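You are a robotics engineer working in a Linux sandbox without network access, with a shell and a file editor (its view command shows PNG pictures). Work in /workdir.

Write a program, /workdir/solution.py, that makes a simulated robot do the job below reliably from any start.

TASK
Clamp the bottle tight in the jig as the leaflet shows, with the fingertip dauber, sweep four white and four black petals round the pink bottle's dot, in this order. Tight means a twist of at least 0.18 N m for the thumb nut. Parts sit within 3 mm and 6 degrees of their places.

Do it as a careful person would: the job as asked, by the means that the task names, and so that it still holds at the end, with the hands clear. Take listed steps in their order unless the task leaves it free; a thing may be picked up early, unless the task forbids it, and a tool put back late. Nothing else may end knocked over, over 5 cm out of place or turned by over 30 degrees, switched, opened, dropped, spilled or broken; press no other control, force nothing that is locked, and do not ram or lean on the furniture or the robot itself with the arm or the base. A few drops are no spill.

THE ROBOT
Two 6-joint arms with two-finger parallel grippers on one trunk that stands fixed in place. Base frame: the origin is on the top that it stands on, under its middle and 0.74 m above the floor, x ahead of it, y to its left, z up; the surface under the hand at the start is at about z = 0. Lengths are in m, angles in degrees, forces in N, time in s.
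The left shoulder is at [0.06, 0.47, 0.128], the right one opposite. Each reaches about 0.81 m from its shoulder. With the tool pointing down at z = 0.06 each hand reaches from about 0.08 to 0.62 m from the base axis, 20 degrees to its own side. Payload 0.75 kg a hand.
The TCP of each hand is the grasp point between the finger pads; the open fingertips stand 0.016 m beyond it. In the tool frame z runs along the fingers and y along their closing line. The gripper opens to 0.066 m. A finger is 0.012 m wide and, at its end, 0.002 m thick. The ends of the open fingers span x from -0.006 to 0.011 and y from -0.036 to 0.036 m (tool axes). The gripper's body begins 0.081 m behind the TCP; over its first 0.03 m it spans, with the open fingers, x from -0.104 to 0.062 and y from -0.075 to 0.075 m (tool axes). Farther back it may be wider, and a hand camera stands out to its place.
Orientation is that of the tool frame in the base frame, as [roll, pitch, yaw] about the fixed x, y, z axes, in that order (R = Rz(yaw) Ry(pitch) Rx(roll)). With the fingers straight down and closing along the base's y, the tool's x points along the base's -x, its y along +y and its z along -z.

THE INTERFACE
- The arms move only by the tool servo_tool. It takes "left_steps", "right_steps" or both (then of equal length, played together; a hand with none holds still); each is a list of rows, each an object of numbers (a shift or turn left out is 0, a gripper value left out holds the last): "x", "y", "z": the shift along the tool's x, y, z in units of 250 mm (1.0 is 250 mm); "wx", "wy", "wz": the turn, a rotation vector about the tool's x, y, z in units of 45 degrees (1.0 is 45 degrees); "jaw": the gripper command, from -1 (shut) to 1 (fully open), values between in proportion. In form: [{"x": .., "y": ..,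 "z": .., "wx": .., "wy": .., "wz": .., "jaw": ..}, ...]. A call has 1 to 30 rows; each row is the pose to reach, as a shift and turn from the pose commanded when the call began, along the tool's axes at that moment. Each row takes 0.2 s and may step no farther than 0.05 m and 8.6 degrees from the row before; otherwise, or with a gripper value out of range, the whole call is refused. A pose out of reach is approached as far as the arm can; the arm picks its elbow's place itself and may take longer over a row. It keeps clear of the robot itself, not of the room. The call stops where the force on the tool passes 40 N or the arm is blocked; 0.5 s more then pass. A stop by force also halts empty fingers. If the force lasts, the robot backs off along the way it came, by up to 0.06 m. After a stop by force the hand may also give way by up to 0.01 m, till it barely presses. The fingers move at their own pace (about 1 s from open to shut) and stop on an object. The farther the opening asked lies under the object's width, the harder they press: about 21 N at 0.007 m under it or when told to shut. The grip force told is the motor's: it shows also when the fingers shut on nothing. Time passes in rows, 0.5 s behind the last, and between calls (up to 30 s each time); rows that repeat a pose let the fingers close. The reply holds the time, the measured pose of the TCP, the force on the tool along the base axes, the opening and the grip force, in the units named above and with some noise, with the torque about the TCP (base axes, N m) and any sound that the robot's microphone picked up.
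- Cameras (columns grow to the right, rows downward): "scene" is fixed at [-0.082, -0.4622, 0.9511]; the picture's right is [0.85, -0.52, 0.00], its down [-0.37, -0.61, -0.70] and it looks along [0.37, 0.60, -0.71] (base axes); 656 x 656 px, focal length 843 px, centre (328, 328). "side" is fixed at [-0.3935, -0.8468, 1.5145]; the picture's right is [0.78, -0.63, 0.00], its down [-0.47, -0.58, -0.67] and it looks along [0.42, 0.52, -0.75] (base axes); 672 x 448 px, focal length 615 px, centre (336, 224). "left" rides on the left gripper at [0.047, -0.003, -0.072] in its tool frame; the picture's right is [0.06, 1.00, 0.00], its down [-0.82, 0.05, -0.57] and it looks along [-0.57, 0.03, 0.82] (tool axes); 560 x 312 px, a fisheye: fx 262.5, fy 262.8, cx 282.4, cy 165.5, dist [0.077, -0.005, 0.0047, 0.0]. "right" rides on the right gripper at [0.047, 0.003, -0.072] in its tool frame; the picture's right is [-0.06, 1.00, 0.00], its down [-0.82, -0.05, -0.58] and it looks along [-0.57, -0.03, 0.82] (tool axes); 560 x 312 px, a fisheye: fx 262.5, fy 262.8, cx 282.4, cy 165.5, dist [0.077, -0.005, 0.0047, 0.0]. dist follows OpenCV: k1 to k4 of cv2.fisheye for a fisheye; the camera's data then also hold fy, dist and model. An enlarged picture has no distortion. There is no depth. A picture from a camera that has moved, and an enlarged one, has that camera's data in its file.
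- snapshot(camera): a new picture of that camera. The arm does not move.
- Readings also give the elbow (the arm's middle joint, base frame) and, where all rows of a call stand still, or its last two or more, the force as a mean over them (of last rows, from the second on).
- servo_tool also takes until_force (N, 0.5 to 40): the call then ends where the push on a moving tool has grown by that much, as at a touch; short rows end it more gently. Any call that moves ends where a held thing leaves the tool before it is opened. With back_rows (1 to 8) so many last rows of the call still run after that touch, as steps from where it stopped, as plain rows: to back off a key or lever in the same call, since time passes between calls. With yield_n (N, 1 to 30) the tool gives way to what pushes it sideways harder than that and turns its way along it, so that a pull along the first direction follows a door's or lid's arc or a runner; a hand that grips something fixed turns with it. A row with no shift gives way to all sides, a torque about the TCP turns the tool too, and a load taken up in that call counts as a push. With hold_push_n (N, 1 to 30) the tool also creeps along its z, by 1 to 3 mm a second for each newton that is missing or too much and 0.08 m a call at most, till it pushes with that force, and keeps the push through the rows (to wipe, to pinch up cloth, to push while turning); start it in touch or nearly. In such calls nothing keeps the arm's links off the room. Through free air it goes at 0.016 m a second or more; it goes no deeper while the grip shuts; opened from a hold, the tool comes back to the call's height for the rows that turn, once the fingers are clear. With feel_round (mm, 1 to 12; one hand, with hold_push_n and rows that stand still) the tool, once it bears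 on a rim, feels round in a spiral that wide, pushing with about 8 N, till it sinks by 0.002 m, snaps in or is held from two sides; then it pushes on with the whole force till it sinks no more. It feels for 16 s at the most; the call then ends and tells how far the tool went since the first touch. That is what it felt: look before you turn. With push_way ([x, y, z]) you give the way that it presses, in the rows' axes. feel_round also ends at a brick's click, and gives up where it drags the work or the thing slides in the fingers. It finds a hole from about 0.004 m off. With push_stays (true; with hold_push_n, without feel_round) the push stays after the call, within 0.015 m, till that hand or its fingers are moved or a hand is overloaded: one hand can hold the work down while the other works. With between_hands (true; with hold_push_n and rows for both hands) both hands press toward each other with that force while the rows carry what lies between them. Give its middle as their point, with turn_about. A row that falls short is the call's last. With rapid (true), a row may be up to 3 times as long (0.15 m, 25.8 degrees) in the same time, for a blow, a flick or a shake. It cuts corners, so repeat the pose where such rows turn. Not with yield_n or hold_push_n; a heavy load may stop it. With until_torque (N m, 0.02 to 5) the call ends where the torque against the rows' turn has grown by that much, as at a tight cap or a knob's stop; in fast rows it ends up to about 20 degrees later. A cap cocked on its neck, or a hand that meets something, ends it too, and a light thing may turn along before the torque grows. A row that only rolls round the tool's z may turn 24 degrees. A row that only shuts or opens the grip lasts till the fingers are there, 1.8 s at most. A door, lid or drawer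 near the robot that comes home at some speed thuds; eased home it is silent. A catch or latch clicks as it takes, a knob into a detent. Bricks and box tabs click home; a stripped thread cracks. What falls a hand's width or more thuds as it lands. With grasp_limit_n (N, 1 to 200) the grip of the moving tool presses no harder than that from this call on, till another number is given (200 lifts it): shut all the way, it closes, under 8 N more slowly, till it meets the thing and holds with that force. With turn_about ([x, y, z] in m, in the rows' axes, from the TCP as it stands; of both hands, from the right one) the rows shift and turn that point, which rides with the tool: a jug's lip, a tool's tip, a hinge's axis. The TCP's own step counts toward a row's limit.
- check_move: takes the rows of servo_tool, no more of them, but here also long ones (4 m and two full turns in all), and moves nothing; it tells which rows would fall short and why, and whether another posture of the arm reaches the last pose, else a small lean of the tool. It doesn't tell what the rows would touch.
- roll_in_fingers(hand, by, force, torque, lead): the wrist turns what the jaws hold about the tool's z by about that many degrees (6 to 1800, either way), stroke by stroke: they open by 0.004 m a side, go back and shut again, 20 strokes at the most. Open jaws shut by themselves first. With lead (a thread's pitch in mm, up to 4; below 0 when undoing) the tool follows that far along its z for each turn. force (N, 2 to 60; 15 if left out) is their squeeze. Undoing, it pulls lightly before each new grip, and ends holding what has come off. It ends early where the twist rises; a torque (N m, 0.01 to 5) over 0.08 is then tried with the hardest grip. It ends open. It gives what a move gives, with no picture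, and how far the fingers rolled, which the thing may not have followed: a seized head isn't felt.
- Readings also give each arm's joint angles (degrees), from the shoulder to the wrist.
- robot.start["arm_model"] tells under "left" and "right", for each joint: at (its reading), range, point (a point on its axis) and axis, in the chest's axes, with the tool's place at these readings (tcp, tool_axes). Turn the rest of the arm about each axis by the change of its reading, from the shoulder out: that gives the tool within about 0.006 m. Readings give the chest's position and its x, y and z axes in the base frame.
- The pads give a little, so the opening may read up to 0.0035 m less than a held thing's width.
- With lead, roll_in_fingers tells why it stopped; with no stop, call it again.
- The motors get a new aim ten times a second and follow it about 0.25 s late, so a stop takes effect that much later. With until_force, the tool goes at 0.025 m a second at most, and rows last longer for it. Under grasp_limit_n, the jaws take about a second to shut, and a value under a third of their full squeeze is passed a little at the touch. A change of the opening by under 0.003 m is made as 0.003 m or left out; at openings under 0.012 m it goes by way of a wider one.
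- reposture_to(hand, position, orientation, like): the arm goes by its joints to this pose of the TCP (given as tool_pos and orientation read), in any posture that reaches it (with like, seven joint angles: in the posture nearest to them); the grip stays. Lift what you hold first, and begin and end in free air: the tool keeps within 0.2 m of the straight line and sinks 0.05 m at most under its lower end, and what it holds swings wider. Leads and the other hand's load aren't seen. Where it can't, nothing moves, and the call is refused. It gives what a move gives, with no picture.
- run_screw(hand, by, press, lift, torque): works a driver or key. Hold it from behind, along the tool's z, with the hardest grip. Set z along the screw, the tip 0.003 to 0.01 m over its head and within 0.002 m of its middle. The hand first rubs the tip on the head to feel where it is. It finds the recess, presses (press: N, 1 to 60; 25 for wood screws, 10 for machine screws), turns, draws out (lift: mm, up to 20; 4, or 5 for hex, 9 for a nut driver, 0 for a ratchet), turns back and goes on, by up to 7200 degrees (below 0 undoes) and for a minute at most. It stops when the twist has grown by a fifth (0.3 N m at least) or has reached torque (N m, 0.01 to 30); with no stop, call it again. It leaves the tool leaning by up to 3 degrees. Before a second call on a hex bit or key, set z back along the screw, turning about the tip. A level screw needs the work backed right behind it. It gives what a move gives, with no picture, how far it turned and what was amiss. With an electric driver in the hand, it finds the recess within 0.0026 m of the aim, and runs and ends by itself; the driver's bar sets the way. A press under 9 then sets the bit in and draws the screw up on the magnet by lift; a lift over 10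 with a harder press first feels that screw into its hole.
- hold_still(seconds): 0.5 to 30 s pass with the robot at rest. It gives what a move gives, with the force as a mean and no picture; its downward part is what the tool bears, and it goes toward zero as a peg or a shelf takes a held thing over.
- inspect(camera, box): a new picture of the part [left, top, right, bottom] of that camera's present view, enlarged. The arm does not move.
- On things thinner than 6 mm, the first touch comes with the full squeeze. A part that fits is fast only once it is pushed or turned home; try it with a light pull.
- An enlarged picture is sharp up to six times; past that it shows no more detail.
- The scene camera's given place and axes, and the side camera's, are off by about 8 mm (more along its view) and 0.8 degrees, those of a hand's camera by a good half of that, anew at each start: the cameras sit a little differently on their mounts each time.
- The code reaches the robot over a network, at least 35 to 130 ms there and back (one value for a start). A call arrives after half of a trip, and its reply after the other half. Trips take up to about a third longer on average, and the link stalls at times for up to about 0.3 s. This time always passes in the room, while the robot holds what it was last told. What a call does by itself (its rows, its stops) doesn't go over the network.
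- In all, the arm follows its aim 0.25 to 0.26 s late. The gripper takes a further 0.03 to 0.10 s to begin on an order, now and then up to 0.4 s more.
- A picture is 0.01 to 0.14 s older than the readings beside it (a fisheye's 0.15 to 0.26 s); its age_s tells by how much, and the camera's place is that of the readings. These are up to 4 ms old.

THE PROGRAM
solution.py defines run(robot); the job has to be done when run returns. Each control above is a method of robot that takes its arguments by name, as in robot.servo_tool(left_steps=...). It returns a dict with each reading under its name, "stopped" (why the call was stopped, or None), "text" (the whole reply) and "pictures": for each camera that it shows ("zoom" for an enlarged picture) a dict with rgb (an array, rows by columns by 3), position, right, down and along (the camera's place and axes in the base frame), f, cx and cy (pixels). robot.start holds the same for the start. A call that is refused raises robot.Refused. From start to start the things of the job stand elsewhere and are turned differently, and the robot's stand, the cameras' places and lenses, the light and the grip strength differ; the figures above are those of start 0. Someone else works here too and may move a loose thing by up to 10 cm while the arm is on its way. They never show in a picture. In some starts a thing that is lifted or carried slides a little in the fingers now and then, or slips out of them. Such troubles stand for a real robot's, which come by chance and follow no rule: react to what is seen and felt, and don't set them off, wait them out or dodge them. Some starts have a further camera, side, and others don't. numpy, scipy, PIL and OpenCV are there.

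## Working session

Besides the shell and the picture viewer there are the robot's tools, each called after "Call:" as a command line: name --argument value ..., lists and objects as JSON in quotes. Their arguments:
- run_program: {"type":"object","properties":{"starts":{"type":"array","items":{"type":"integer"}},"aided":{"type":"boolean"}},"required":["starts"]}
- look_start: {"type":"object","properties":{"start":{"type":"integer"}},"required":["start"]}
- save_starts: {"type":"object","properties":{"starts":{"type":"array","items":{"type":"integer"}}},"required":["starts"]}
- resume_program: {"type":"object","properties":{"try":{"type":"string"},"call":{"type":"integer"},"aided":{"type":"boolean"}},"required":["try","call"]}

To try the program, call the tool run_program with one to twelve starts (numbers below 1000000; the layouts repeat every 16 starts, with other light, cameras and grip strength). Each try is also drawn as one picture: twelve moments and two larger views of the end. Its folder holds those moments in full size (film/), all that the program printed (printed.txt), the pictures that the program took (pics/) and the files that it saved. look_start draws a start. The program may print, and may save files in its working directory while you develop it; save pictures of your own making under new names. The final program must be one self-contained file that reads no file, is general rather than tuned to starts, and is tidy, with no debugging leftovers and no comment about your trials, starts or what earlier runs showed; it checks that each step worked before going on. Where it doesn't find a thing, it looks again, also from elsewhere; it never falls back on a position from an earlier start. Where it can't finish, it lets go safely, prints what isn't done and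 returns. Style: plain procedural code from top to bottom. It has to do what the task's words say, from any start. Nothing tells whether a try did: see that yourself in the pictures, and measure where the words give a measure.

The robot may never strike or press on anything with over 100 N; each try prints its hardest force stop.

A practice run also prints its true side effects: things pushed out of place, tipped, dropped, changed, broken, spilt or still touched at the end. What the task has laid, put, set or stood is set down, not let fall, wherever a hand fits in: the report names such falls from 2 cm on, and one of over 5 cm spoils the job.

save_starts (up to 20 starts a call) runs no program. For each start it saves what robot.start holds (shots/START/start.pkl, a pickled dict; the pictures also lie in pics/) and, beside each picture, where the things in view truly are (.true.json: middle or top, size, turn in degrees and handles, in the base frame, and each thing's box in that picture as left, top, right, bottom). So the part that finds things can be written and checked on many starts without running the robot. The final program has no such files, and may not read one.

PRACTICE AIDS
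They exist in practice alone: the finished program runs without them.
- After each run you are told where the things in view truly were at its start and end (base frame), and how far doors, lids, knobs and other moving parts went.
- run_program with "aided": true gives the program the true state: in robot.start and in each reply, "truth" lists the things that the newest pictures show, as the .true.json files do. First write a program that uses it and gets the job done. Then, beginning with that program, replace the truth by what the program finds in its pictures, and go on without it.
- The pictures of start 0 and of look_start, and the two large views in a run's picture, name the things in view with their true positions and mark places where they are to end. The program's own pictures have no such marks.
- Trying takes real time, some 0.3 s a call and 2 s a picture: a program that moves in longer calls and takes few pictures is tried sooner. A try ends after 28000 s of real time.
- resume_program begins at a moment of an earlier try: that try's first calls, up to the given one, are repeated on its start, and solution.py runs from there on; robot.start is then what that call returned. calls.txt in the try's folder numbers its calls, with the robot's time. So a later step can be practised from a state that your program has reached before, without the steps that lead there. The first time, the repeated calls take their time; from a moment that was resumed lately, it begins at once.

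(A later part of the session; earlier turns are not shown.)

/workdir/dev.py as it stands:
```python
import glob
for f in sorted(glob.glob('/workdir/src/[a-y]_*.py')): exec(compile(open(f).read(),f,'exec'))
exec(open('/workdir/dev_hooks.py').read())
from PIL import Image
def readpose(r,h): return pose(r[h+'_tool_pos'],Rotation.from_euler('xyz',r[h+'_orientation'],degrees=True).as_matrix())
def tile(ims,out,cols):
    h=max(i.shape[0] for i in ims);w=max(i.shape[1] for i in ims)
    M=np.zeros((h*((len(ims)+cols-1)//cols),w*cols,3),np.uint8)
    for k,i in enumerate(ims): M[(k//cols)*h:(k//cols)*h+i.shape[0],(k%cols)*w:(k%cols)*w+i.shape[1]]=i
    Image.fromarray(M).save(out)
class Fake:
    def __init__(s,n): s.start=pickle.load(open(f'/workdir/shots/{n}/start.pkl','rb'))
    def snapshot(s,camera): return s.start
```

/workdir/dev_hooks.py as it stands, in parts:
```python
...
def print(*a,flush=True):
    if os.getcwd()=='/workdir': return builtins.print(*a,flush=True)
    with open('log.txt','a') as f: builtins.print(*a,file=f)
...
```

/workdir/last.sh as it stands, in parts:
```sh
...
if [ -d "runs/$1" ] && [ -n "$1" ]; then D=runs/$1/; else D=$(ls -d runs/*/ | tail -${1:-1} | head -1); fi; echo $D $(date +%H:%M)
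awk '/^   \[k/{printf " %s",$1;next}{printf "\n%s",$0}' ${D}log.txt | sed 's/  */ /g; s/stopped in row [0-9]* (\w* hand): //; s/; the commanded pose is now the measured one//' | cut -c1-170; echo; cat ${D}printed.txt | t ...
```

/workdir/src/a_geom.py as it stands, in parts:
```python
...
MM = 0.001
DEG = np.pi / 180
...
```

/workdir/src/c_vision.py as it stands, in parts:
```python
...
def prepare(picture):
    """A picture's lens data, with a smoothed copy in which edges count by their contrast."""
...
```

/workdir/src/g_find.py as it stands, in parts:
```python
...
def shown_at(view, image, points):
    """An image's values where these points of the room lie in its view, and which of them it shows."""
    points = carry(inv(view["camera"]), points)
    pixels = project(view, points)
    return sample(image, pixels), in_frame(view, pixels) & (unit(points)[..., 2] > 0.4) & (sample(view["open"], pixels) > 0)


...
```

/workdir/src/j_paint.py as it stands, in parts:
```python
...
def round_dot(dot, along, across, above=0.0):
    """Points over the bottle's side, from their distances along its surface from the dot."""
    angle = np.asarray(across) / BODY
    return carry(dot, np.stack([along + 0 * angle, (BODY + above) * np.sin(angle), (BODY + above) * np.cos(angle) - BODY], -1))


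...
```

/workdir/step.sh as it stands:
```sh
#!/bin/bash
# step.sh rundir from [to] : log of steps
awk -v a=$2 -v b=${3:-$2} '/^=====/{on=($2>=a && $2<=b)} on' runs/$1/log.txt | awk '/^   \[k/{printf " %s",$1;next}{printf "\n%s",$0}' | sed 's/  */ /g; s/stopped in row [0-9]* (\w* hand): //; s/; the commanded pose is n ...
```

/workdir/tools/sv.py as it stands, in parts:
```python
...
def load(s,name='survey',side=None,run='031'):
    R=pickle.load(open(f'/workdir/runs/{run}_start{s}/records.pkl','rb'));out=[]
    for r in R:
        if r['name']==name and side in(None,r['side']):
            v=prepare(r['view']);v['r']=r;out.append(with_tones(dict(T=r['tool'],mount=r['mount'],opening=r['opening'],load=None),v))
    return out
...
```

View /tmp/m.png

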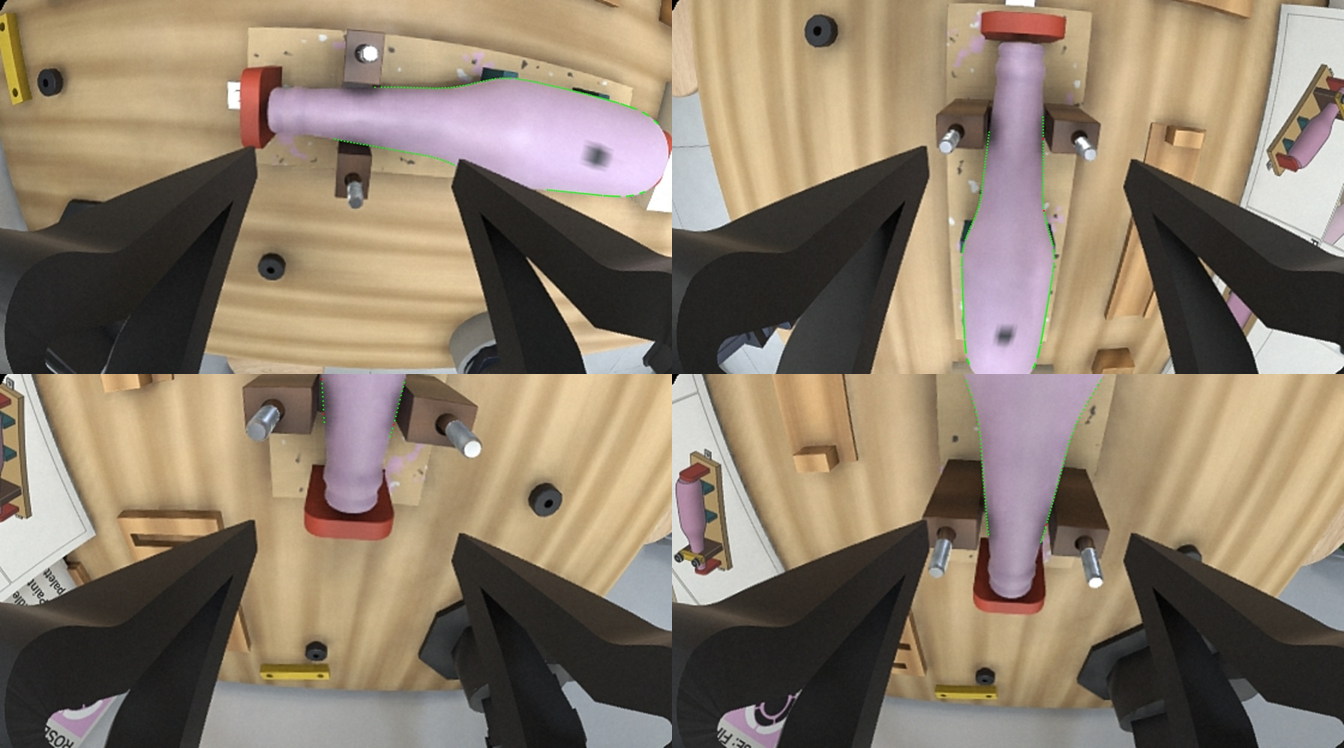

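```bash
cd /workdir; for s in 4 11; do echo "## $s"; grep -E "^=====.*paint|^dip|^tip|^petal|^Trouble|paints" runs/036_start$s/log.txt | sed 's/  */ /g; s/array//g' | cut -c1-100 | awk '/^=====/{printf "\n%s %s %s %s|",$2,$4,$6,$7;next}/paints/{printf " %s",substr($0,1,60);next}{printf " %s",$0}'; echo; done; ./step.sh 036_start11 21 21 | tail -22
```

```text
## 4
 Trouble: a move of the left arm was refused: the rows must be a list of 1 to 30 entries  paints [(0.124, ([ 409. , -330.9]), ([ 410. , -278.9]))]
22 white -5 95|  paints [(0.104, ([ 410.5, -329.9]), ([ 411.5, -280.9]))] dip [0.78 1.1 2.63] tip 0.061706156 -0.2175259 petal change 0.16345817 -0.18282342
23 white 185 85|  paints [(0.1, ([ 410. , -330.4]), ([ 412. , -280.4]))] dip [-0.02 0.99 2.32] tip 0.04880591 -0.21726382 petal change 0.19677694 -0.15321165
24 white 5 -95|  paints [(0.101, ([ 410. , -329.4]), ([ 412. , -280.4]))] dip [2.04 0.44 2.2 ] tip 0.058149647 -0.2185199 petal change 0.1881408 -0.11055275
25 white 175 275|  paints [(0.102, ([ 411. , -329.9]), ([ 412. , -279.9]))] dip [0.56 1.07 2.2 ] tip 0.052254625 -0.21688373 petal change 0.18720938 -0.11410314
26 black -50 50|  paints [(0.101, ([ 410.5, -329.9]), ([ 412.5, -279.9]))] dip [2.14 1.54 0.13] tip -0.9164717 -0.11725354 petal change -0.14461717 -0.0009657542
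27 black 130 230|  paints [(0.1, ([ 409.5, -328.9]), ([ 411.5, -278.9]))] dip [0.86 1.34 2.1 ] tip -0.77885294 -0.08149897 petal change -0.30119494 -0.001454249
28 black 140 40|  paints [(0.099, ([ 411.5, -328.9]), ([ 411.5, -279.9]))] dip [ 1.47 0.75 -0.02] tip -0.91656935 -0.1116113 petal change -0.4138465 -0.005878871
29 black 220 320|  paints [(0.103, ([ 410.5, -329.4]), ([ 411.5, -279.4]))] dip [ 1.51 -0.69 -0.65] tip -0.91782635 -0.11278628 petal change -0.4014825 -0.0117909955 Trouble: the dauber does not go into its block Trouble: the dauber does not go into its block
## 11
  paints [(0.141, ([ 457.9, -310.9]), ([ 434.9, -265.9]))]
21 white -5 95|  paints [(0.102, ([ 457.4, -311.4]), ([ 435.4, -267.4]))] dip [ 0.39 -0.7 2.65] tip -0.23912838 0.029031027 Trouble: the dauber has not taken the white paint
22 white -5 95|  paints [(0.102, ([ 458.4, -310.4]), ([ 435.4, -267.4]))] dip [1.52 1.7 0.29] tip 0.06464715 -0.19956857 petal change 0.28939062 -0.14451554
23 white 185 85|  paints [(0.101, ([ 457.9, -310.9]), ([ 434.9, -267.9]))] dip [0.98 0.97 0.27] tip 0.05415447 -0.19755739 petal change 0.23454982 -0.10964046
24 white 5 -95|  paints [(0.101, ([ 458.4, -310.4]), ([ 435.4, -267.4]))] dip [ 2.2 -0.08 -0.16] tip 0.062027 -0.19567882 petal change 0.11798493 -0.08266175
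25 white 175 275|  paints [(0.102, ([ 458.9, -310.9]), ([ 436.9, -267.9]))] dip [0.63 0.71 2.01] tip 0.018057205 -0.17661345 petal change 0.20928223 -0.11080586
26 black -50 50|  paints [(0.103, ([ 458.9, -310.4]), ([ 435.9, -267.4]))] dip [ 1.07 -1.24 3.5 ] tip -0.009474132 -0.16052566 Trouble: the dauber has not taken the black paint
27 black -50 50|  paints [(0.102, ([ 458.4, -309.9]), ([ 435.4, -266.9]))] dip [ 0.94 0.44 -1.83] tip -0.8883362 -0.11266968 petal change -0.020302037 0.00052957237 Trouble: a black petal does not show on the bottle
28 black -50 50|  paints [(0.102, ([ 458.9, -310.4]), ([ 435.9, -267.4]))] dip [ 1.21 0.99 -0.32] tip -0.7589868 -0.078648135 petal change -0.10048402 -0.003269429
29 black 130 230|  paints [(0.101, ([ 458.4, -310.9]), ([ 435.4, -266.9]))] dip [ 3.16 0.47 -2.59] tip -0.8864298 -0.111251056 petal change -0.40549278 -0.0065914243
30 black 140 40|  paints [(0.102, ([ 458.9, -309.9]), ([ 434.9, -266.9]))] dip [ 1.78 -0.72 -2.33] tip -0.8892735 -0.11248728 petal change -0.41967466 -0.003898437
31 black 220 320|  paints [(0.103, ([ 458.9, -310.4]), ([ 435.9, -267.4]))] dip [1.11 0.03 4.18] tip -0.74576163 -0.08214602 petal change -0.41339278 -0.012002875
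load match 0.98 of 127 [-3.39 -0.27 0.56 0.17 2.31 -0. ] [k139]
way with 0 vias; gaps [ 6.71 20. ]
load match 0.97 of 127 [-0.42 0.03 -0.45 0.02 0.38 -0. ] [k140]
load match 0.97 of 127 [-0.02 0. -0. 0. 0.02 -0. ] [k141]
jig match 0.88 of 72 [ 0.08 0.12 0.03 -0.04 -0.04 0.05]
dot by [-0.52 -0.89] darkness 0.35348082
DOT [ 0.89 -55.52 108.29 1.11 1.11 89.99]
load match 0.98 of 127 [ 0.19 -0.12 0.15 -0.12 -0.25 -0. ] [k142]
load match 0.98 of 127 [ 0.01 -0.01 0.01 -0.01 -0.02 -0. ] [k143]
jig match 0.00 of 0 [-0. -0. 0. 0. 0. 0.]
 paints [(0.102, array([ 457.4, -311.4]), array([ 435.4, -267.4]))]
leads [0.96 1.68 1.24 0.66 0.3 ]
 down [-0.41 -0.55 4.63] [ 0.4 0.51 -0.9 ]
 down [ 0.15 -1.3 3.3 ] [-0.18 1.21 -0.75]
 down [ 0.39 -0.7 2.65] [-0.42 0.61 -1.44]
dip [ 0.39 -0.7 2.65]
load match 0.95 of 127 [-0.16 -0.04 -0.16 -0.05 0.23 -0. ] [k144]
load match 0.95 of 127 [-0.01 -0. -0. -0. 0. -0. ] [k145]
jig match 0.94 of 71 [-0.17 -0.16 -0.15 -0.01 -0.13 -0.04]
tip -0.23912838 0.029031027
Trouble: the dauber has not taken the white paint
```

```bash
cd /workdir; cat tools/unroll.py; python3 tools/unroll.py runs/036_start11 w; ls -t /tmp/*.png | head -2
```

```text
import sys
exec(open('/workdir/dev.py').read())
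R=pickle.load(open(sys.argv[1]+'/records.pkl','rb'))
ims=[]
for r in R:
    if r['name']!=(sys.argv[2] if len(sys.argv)>2 else 'z'): continue
    v=r['view'];cam=r['tool']@r['mount'];dot=r['dot']
    a,b=np.meshgrid(np.arange(-30,30,.25)*MM,np.arange(-50,50,.25)*MM)
    px=project(v,carry(inv(cam),round_dot(dot,-b,-a)))
    im=sample(v['rgb'],px);im[~in_frame(v,px,0)]=0;im=im.copy()
    g=im.astype(float).mean(-1);m=(np.hypot(a,b)<.012);w=np.clip(np.percentile(g[m],85)*.8-g,0,None)*m
    print(len(ims),(w*-b).sum()/w.sum()/MM,(w*-a).sum()/w.sum()/MM)
    for q in(10,19): cv2.circle(im,(120,200),q*4,(0,255,0),1,cv2.LINE_AA)
    ims.append(im)
tile(ims,'/tmp/m.png',5)
0 0.378943224470426 0.01206372147202204
1 0.1905401868792395 0.01985261585754144
2 -1.040025357957735 -0.8787945474805418
3 -1.1687043101041479 -0.40462238972198017
4 0.7223350381437778 -0.8126392122178411
5 1.4026309517133086 -0.4140140256244233
6 0.7364974953124561 -0.5361069599529845
7 0.7843081903041254 -0.43474003418949325
8 1.0301216183497515 -0.576306109309398
9 0.7221060285210636 -0.3429859821959683
10 1.0191973167069481 -0.3742006683945039
11 1.379015449207369 -0.462291881446508
12 1.0551016183226831 -0.2873743422217557
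13 1.4491514592179215 -0.32931997224647513
14 1.4687364131222427 -0.1034885305012725
15 -0.9741540338175706 -0.6705638808533956
16 -1.0777182519813184 -0.5519903008624752
17 -0.7569973138653092 0.06260934757004606
18 -1.229605209125612 0.3496038165022306
19 -0.206980494873614 -2.9630527311421146
/tmp/m.png
/tmp/m2.png
```

View /tmp/m.png

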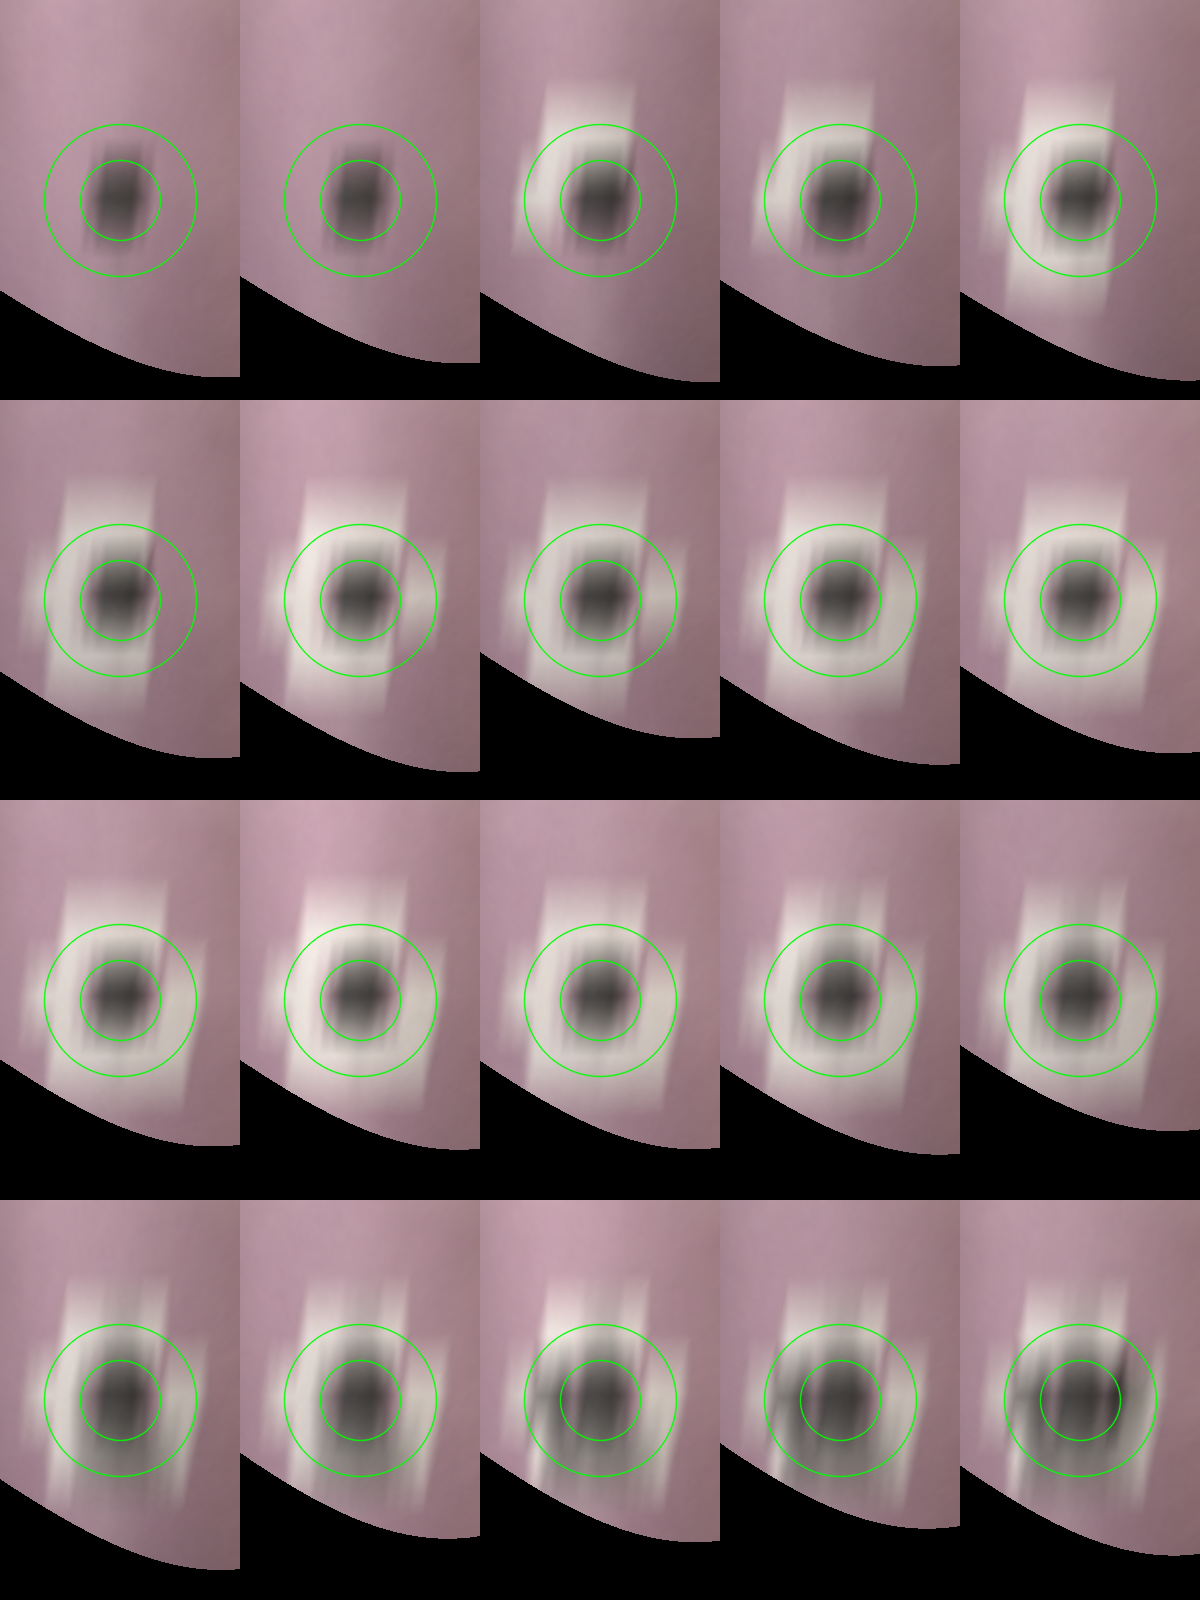

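```bash
cd /workdir; ./step.sh 036_start11 27 27 | grep -E "^ r |down|leads" | tail -24; ls pics start0/pics
```

```text
leads [-3.33 -2.11 -3.21 -3.81 -3.36]
 down [0.5 0.25 3.88] [-0.49 -0.25 -0.65]
 down [ 1.17 -0.79 2.83] [-1.16 0.79 -0.96]
 down [ 0.98 -0.54 1.77] [-0.96 0.53 -0.95]
 down [1.1 0.13 0.38] [-1.09 -0.13 -0.62]
 down [ 0.49 0.54 -1.28] [-0.48 -0.54 -0.35]
 down [ 0.94 0.44 -1.83] [-0.93 -0.44 -1.47]
leads [-12.11 -11.14 -12.05 -12.35 -12.47]
 down [ 0.73 -0.55 3.02] [-0.71 0.56 -1.48]
 r 12.2 a -43 h 1.0 extra [-0.14 -0.33 0. ] lead [-0.02 -7.32 -1.74]
 r 12.2 a -38 h 0.7 extra [-0.29 -0.86 0. ] lead [-0.11 -8.18 -1.46]
 r 11.4 a -32 h 0.9 extra [-0.73 -1.2 0. ] lead [-0.93 -8.09 -1.93]
 r 12.0 a -27 h 0.9 extra [-0.91 -1.77 0. ] lead [-0.81 -8.43 -1.81]
 r 12.7 a -6 h 0.7 extra [-1.11 -0.61 0. ] lead [-0.92 -4.75 -2.2 ]
 r 11.8 a 1 h 0.4 extra [-1.19 -1.09 0. ] lead [-0.57 -6.04 -1.81]
 r 12.0 a 14 h 0.7 extra [-1.54 -0.93 0. ] lead [-1.42 -4.91 -2.2 ]
 r 11.9 a 14 h 0.7 extra [-1.11 -1.83 0. ] lead [ 0.27 -6.36 -2.56]
 r 11.7 a 21 h 0.5 extra [-1.09 -2.3 0. ] lead [-0.34 -6.26 -2.15]
 r 15.0 a 33 h 1.4 extra [-0.82 -1.13 0. ] lead [ 0.3 -2.26 -2.71]
 r 13.0 a 47 h 0.0 extra [-1.09 -0.77 0. ] lead [-0.5 1.53 -1.69]
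pics:

start0/pics:
000_left.json
000_left.png
000_right.json
000_right.png
000_scene.json
000_scene.png
000_side.json
000_side.png
```

```bash
cd /workdir; cat > /tmp/t2.py <<'EOF'
exec(open('/workdir/dev.py').read())
for s in (4,11):
    R=[r for r in pickle.load(open(f'/workdir/runs/036_start{s}/records.pkl','rb')) if r['name']=='w']
    V=[]
    for r in R:
        v=prepare(r['view']);v['camera']=r['tool']@r['mount']
        t=v["image"] @ np.float32([[1 / 3, 1, 0], [1 / 3, -1, 1], [1 / 3, 0, -1]])
        warm=(t[..., 2] > 0) & (np.abs(t[..., 1] + t[..., 2] - 0.6) < 0.3)
        v['tones']=t-np.median(t[warm],0);V.append(v)
    for k in range(len(R)-1):
        a=np.linspace(-50,50,9)*DEG
        out=[]
        for rad in (12.5,):
            p=round_dot(R[k]['dot'],rad*MM*np.cos(a),rad*MM*np.sin(a))[None]
            ref=round_dot(R[k]['dot'],np.array([.04,.045,.04]),np.array([-.01,0,.01]))[None]
            d=(shown_at(V[k+1],V[k+1]['tones'],p)[0]-shown_at(V[k],V[k]['tones'],p)[0])[0,:,0]
            e=(shown_at(V[k+1],V[k+1]['tones'],ref)[0]-shown_at(V[k],V[k]['tones'],ref)[0])[0,:,0].mean()
            print(s,k,d,'ref %.2f'%e)
EOF
python3 /tmp/t2.py | sed -n '7,11p;24,31p'
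```

```text
4 6 [-0.01 -0.01 -0.    0.    0.    0.01  0.01  0.02  0.02] ref 0.01
4 7 [ 0.01  0.01 -0.   -0.01 -0.02 -0.02 -0.02 -0.02 -0.02] ref -0.01
4 8 [ 0.01  0.02  0.02 -0.13 -0.16 -0.14 -0.07  0.01  0.02] ref 0.01
4 9 [ 0.   -0.01 -0.02 -0.04 -0.04 -0.05 -0.05 -0.05 -0.04] ref -0.01
4 10 [-0.01 -0.02 -0.01 -0.    0.04  0.05  0.08  0.05  0.03] ref 0.03
11 8 [ 0.02  0.03  0.03  0.03  0.01 -0.01 -0.03 -0.03 -0.06] ref -0.02
11 9 [-0.01 -0.01 -0.02 -0.03 -0.02 -0.01 -0.01 -0.01  0.01] ref 0.01
11 10 [-0.03 -0.02 -0.01 -0.05 -0.02  0.01  0.03  0.04  0.05] ref 0.02
11 11 [ 0.02  0.02  0.02  0.01 -0.   -0.01 -0.04 -0.06 -0.06] ref -0.02
11 12 [-0.02 -0.02 -0.01 -0.08 -0.12 -0.11 -0.04 -0.   -0.04] ref 0.01
11 13 [ 0.    0.02  0.01  0.01 -0.01 -0.01 -0.01 -0.02 -0.03] ref -0.01
11 14 [-0.   -0.06 -0.06 -0.04 -0.02 -0.01  0.01  0.02  0.02] ref 0.00
11 15 [ 0.04  0.03  0.03  0.03  0.02  0.02  0.02 -0.   -0.01] ref 0.00
```

```bash
cd /workdir; grep -n '"spread"\|"width"\|"grips"\|let_go(' src/*.py | cut -c1-170
```

```text
src/b_shapes.py:176:            "width": width, "grips": grips, "height": height * MM}
src/c_vision.py:154:    "spread" tells how far it may be from its "guess". Each thing gets a new "pose", its "match"
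src/c_vision.py:177:                H[own, own] = np.diag(1 / (thing["spread"] ** 2 + 1e-14))
src/c_vision.py:261:    return {"shape": shape, "pose": T, "guess": T, "spread": spread(np.array(mm), np.array(degrees))}
src/f_look.py:85:    load["pose"] = search(view, arm["mount"], load, fingers, np.diag(load["spread"] ** 2), 800)
src/f_look.py:99:    seen["pose"] = search(view, tool @ arm["mount"], seen, blockers, np.diag(seen["spread"] ** 2), 1200)
src/g_survey.py:74:            seen["pose"] = search(view, camera, seen, hiding, np.diag(seen["spread"] ** 2), 400)
src/h_handle.py:28:    things, opening = obstacles(arm, room, part), part["kind"]["width"] + 12
src/h_handle.py:37:    grips, opening = part["kind"]["grips"], part["kind"]["width"] + 12
src/h_handle.py:65:    name, width = part["kind"]["name"], part["kind"]["width"]
src/h_handle.py:92:    if arm["opening"] < arm["load"]["kind"]["width"] - 5 or not (sight_load(arm, room, view, roll=roll)
src/h_handle.py:119:def let_go(arm, opening):
src/h_handle.py:130:    things, opening = obstacles(arm, room), part["kind"]["width"] + 30
src/h_handle.py:136:    upright = grip_pose(*part["kind"]["grips"][0], 0)
src/h_handle.py:150:    let_go(arm, part["kind"]["width"] + 12)
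src/h_handle.py:222:            let_go(arm, part["kind"]["width"] + 12)
src/h_handle.py:314:    let_go(arm, 62)
src/h_handle.py:334:        let_go(arm, 62)
src/j_paint.py:70:    let_go(arm, 34)
src/k_main.py:15:    if arm["load"] and arm["opening"] < arm["load"]["kind"]["width"] - 5:
```

```bash
cd /workdir; ./step.sh 036_start5 13 14 | cut -c1-130 | head -32; awk '$1>=368 && $1<=380' runs/036_start5/calls.txt | cut -c1-150
```

```text
===== 13 fit_bottle attempt 0 call 338 t 633.0
way with 1 vias; gaps [20. 20. 20.]
jig match 0.98 of 209 [-0.2 0.8 0.64 -0.18 -0.2 0.15]
bottle match 1.00 of 223 [ 0.38 -0.26 0.4 0. 0.16 0.11] [k067]
jig match 0.98 of 176 [0.32 0.34 0.03 0.17 0.02 0. ]
bottle match 1.00 of 152 [ 0.1 -0.12 0.19 0. -0.11 0.06] [k068]
closed 51.4
lifted 50.99999999999999
load match 0.97 of 114 [ 4.49 0.27 -6.08 -0. 0.98 0.33] [k069]
held 46.4 -34.09456594672685 [ 4.49 0.27 -6.08 -0. 0.98 0.33]
load match 0.98 of 114 [ 0.27 0.04 -0.07 0. 0.25 0. ] [k070]
jig match 0.96 of 68 [-0.78 0.29 -0.06 -0.24 -0.02 0.03] [k071]
over [-5.32 0.17 13.67 0.56 -0.27 0.15] 46.4 -34.38654677616633
load match 0.96 of 106 [ 0.82 -0.37 -4.66 -0. -2.89 -0.96] [k072]
jig match 0.84 of 69 [-0.19 -0.53 -1.17 0.17 -0.38 -0.07] [k073]
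low [-4.14 0.57 -4.35 -0.26 -2.24 -0.17] 44.699999999999996 -34.92592268821498
Trouble: the left arm the force on the tool passed its limit at 45 N (the readings are from after the stop)
===== 14 fit_bottle attempt 1 call 384 t 696.0
load match 0.27 of 101 [ 0.76 0.05 -1.98 0. -1.47 -0.03] [k074]
load match 1.00 of 102 [ -1.77 0.6 -18.96 -0. 15.3 0.67] [k075]
jig match 1.00 of 2 [-0.08 0.26 -0.13 -0.04 -0.01 -0.01] [k076]
Trouble: the left arm the held thing left the tool
jig match 0.90 of 184 [-0.1 0.51 0.61 0.07 -0.11 0.03]
jig match 0.61 of 293 [-0.11 0.35 0.23 0.12 -0.07 0.06]
jig match 0.87 of 143 [-0.18 0.32 -0.49 0.29 -0.03 -0.06]
jig match 0.74 of 208 [-0.45 -0.13 -0.54 0.13 0.07 0.07]
jig match 0.87 of 314 [-0.15 0.34 -1.06 0.09 0.12 0.02]
jig match 0.69 of 205 [-0.54 -0.59 -0.89 0.02 0.11 0.03]
jig match 0.52 of 231 [-0.09 0.07 -0.2 0.14 -0.05 -0.06]
jig match 0.68 of 346 [ 0.53 0.06 -0.4 0.18 -0.1 -0.04]
jig match 1.00 of 27 [ 0.16 -0.04 -0.01 0.07 0.13 0.13]
368 680.0 s servo_tool
369 680.8 s servo_tool
370 681.6 s servo_tool
371 682.4 s servo_tool
372 683.2 s servo_tool
373 684.1 s servo_tool
374 685.0 s servo_tool
375 685.8 s servo_tool
376 686.6 s servo_tool
377 687.4 s servo_tool
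378 688.2 s servo_tool
379 689.0 s servo_tool
380 690.2 s servo_tool
```

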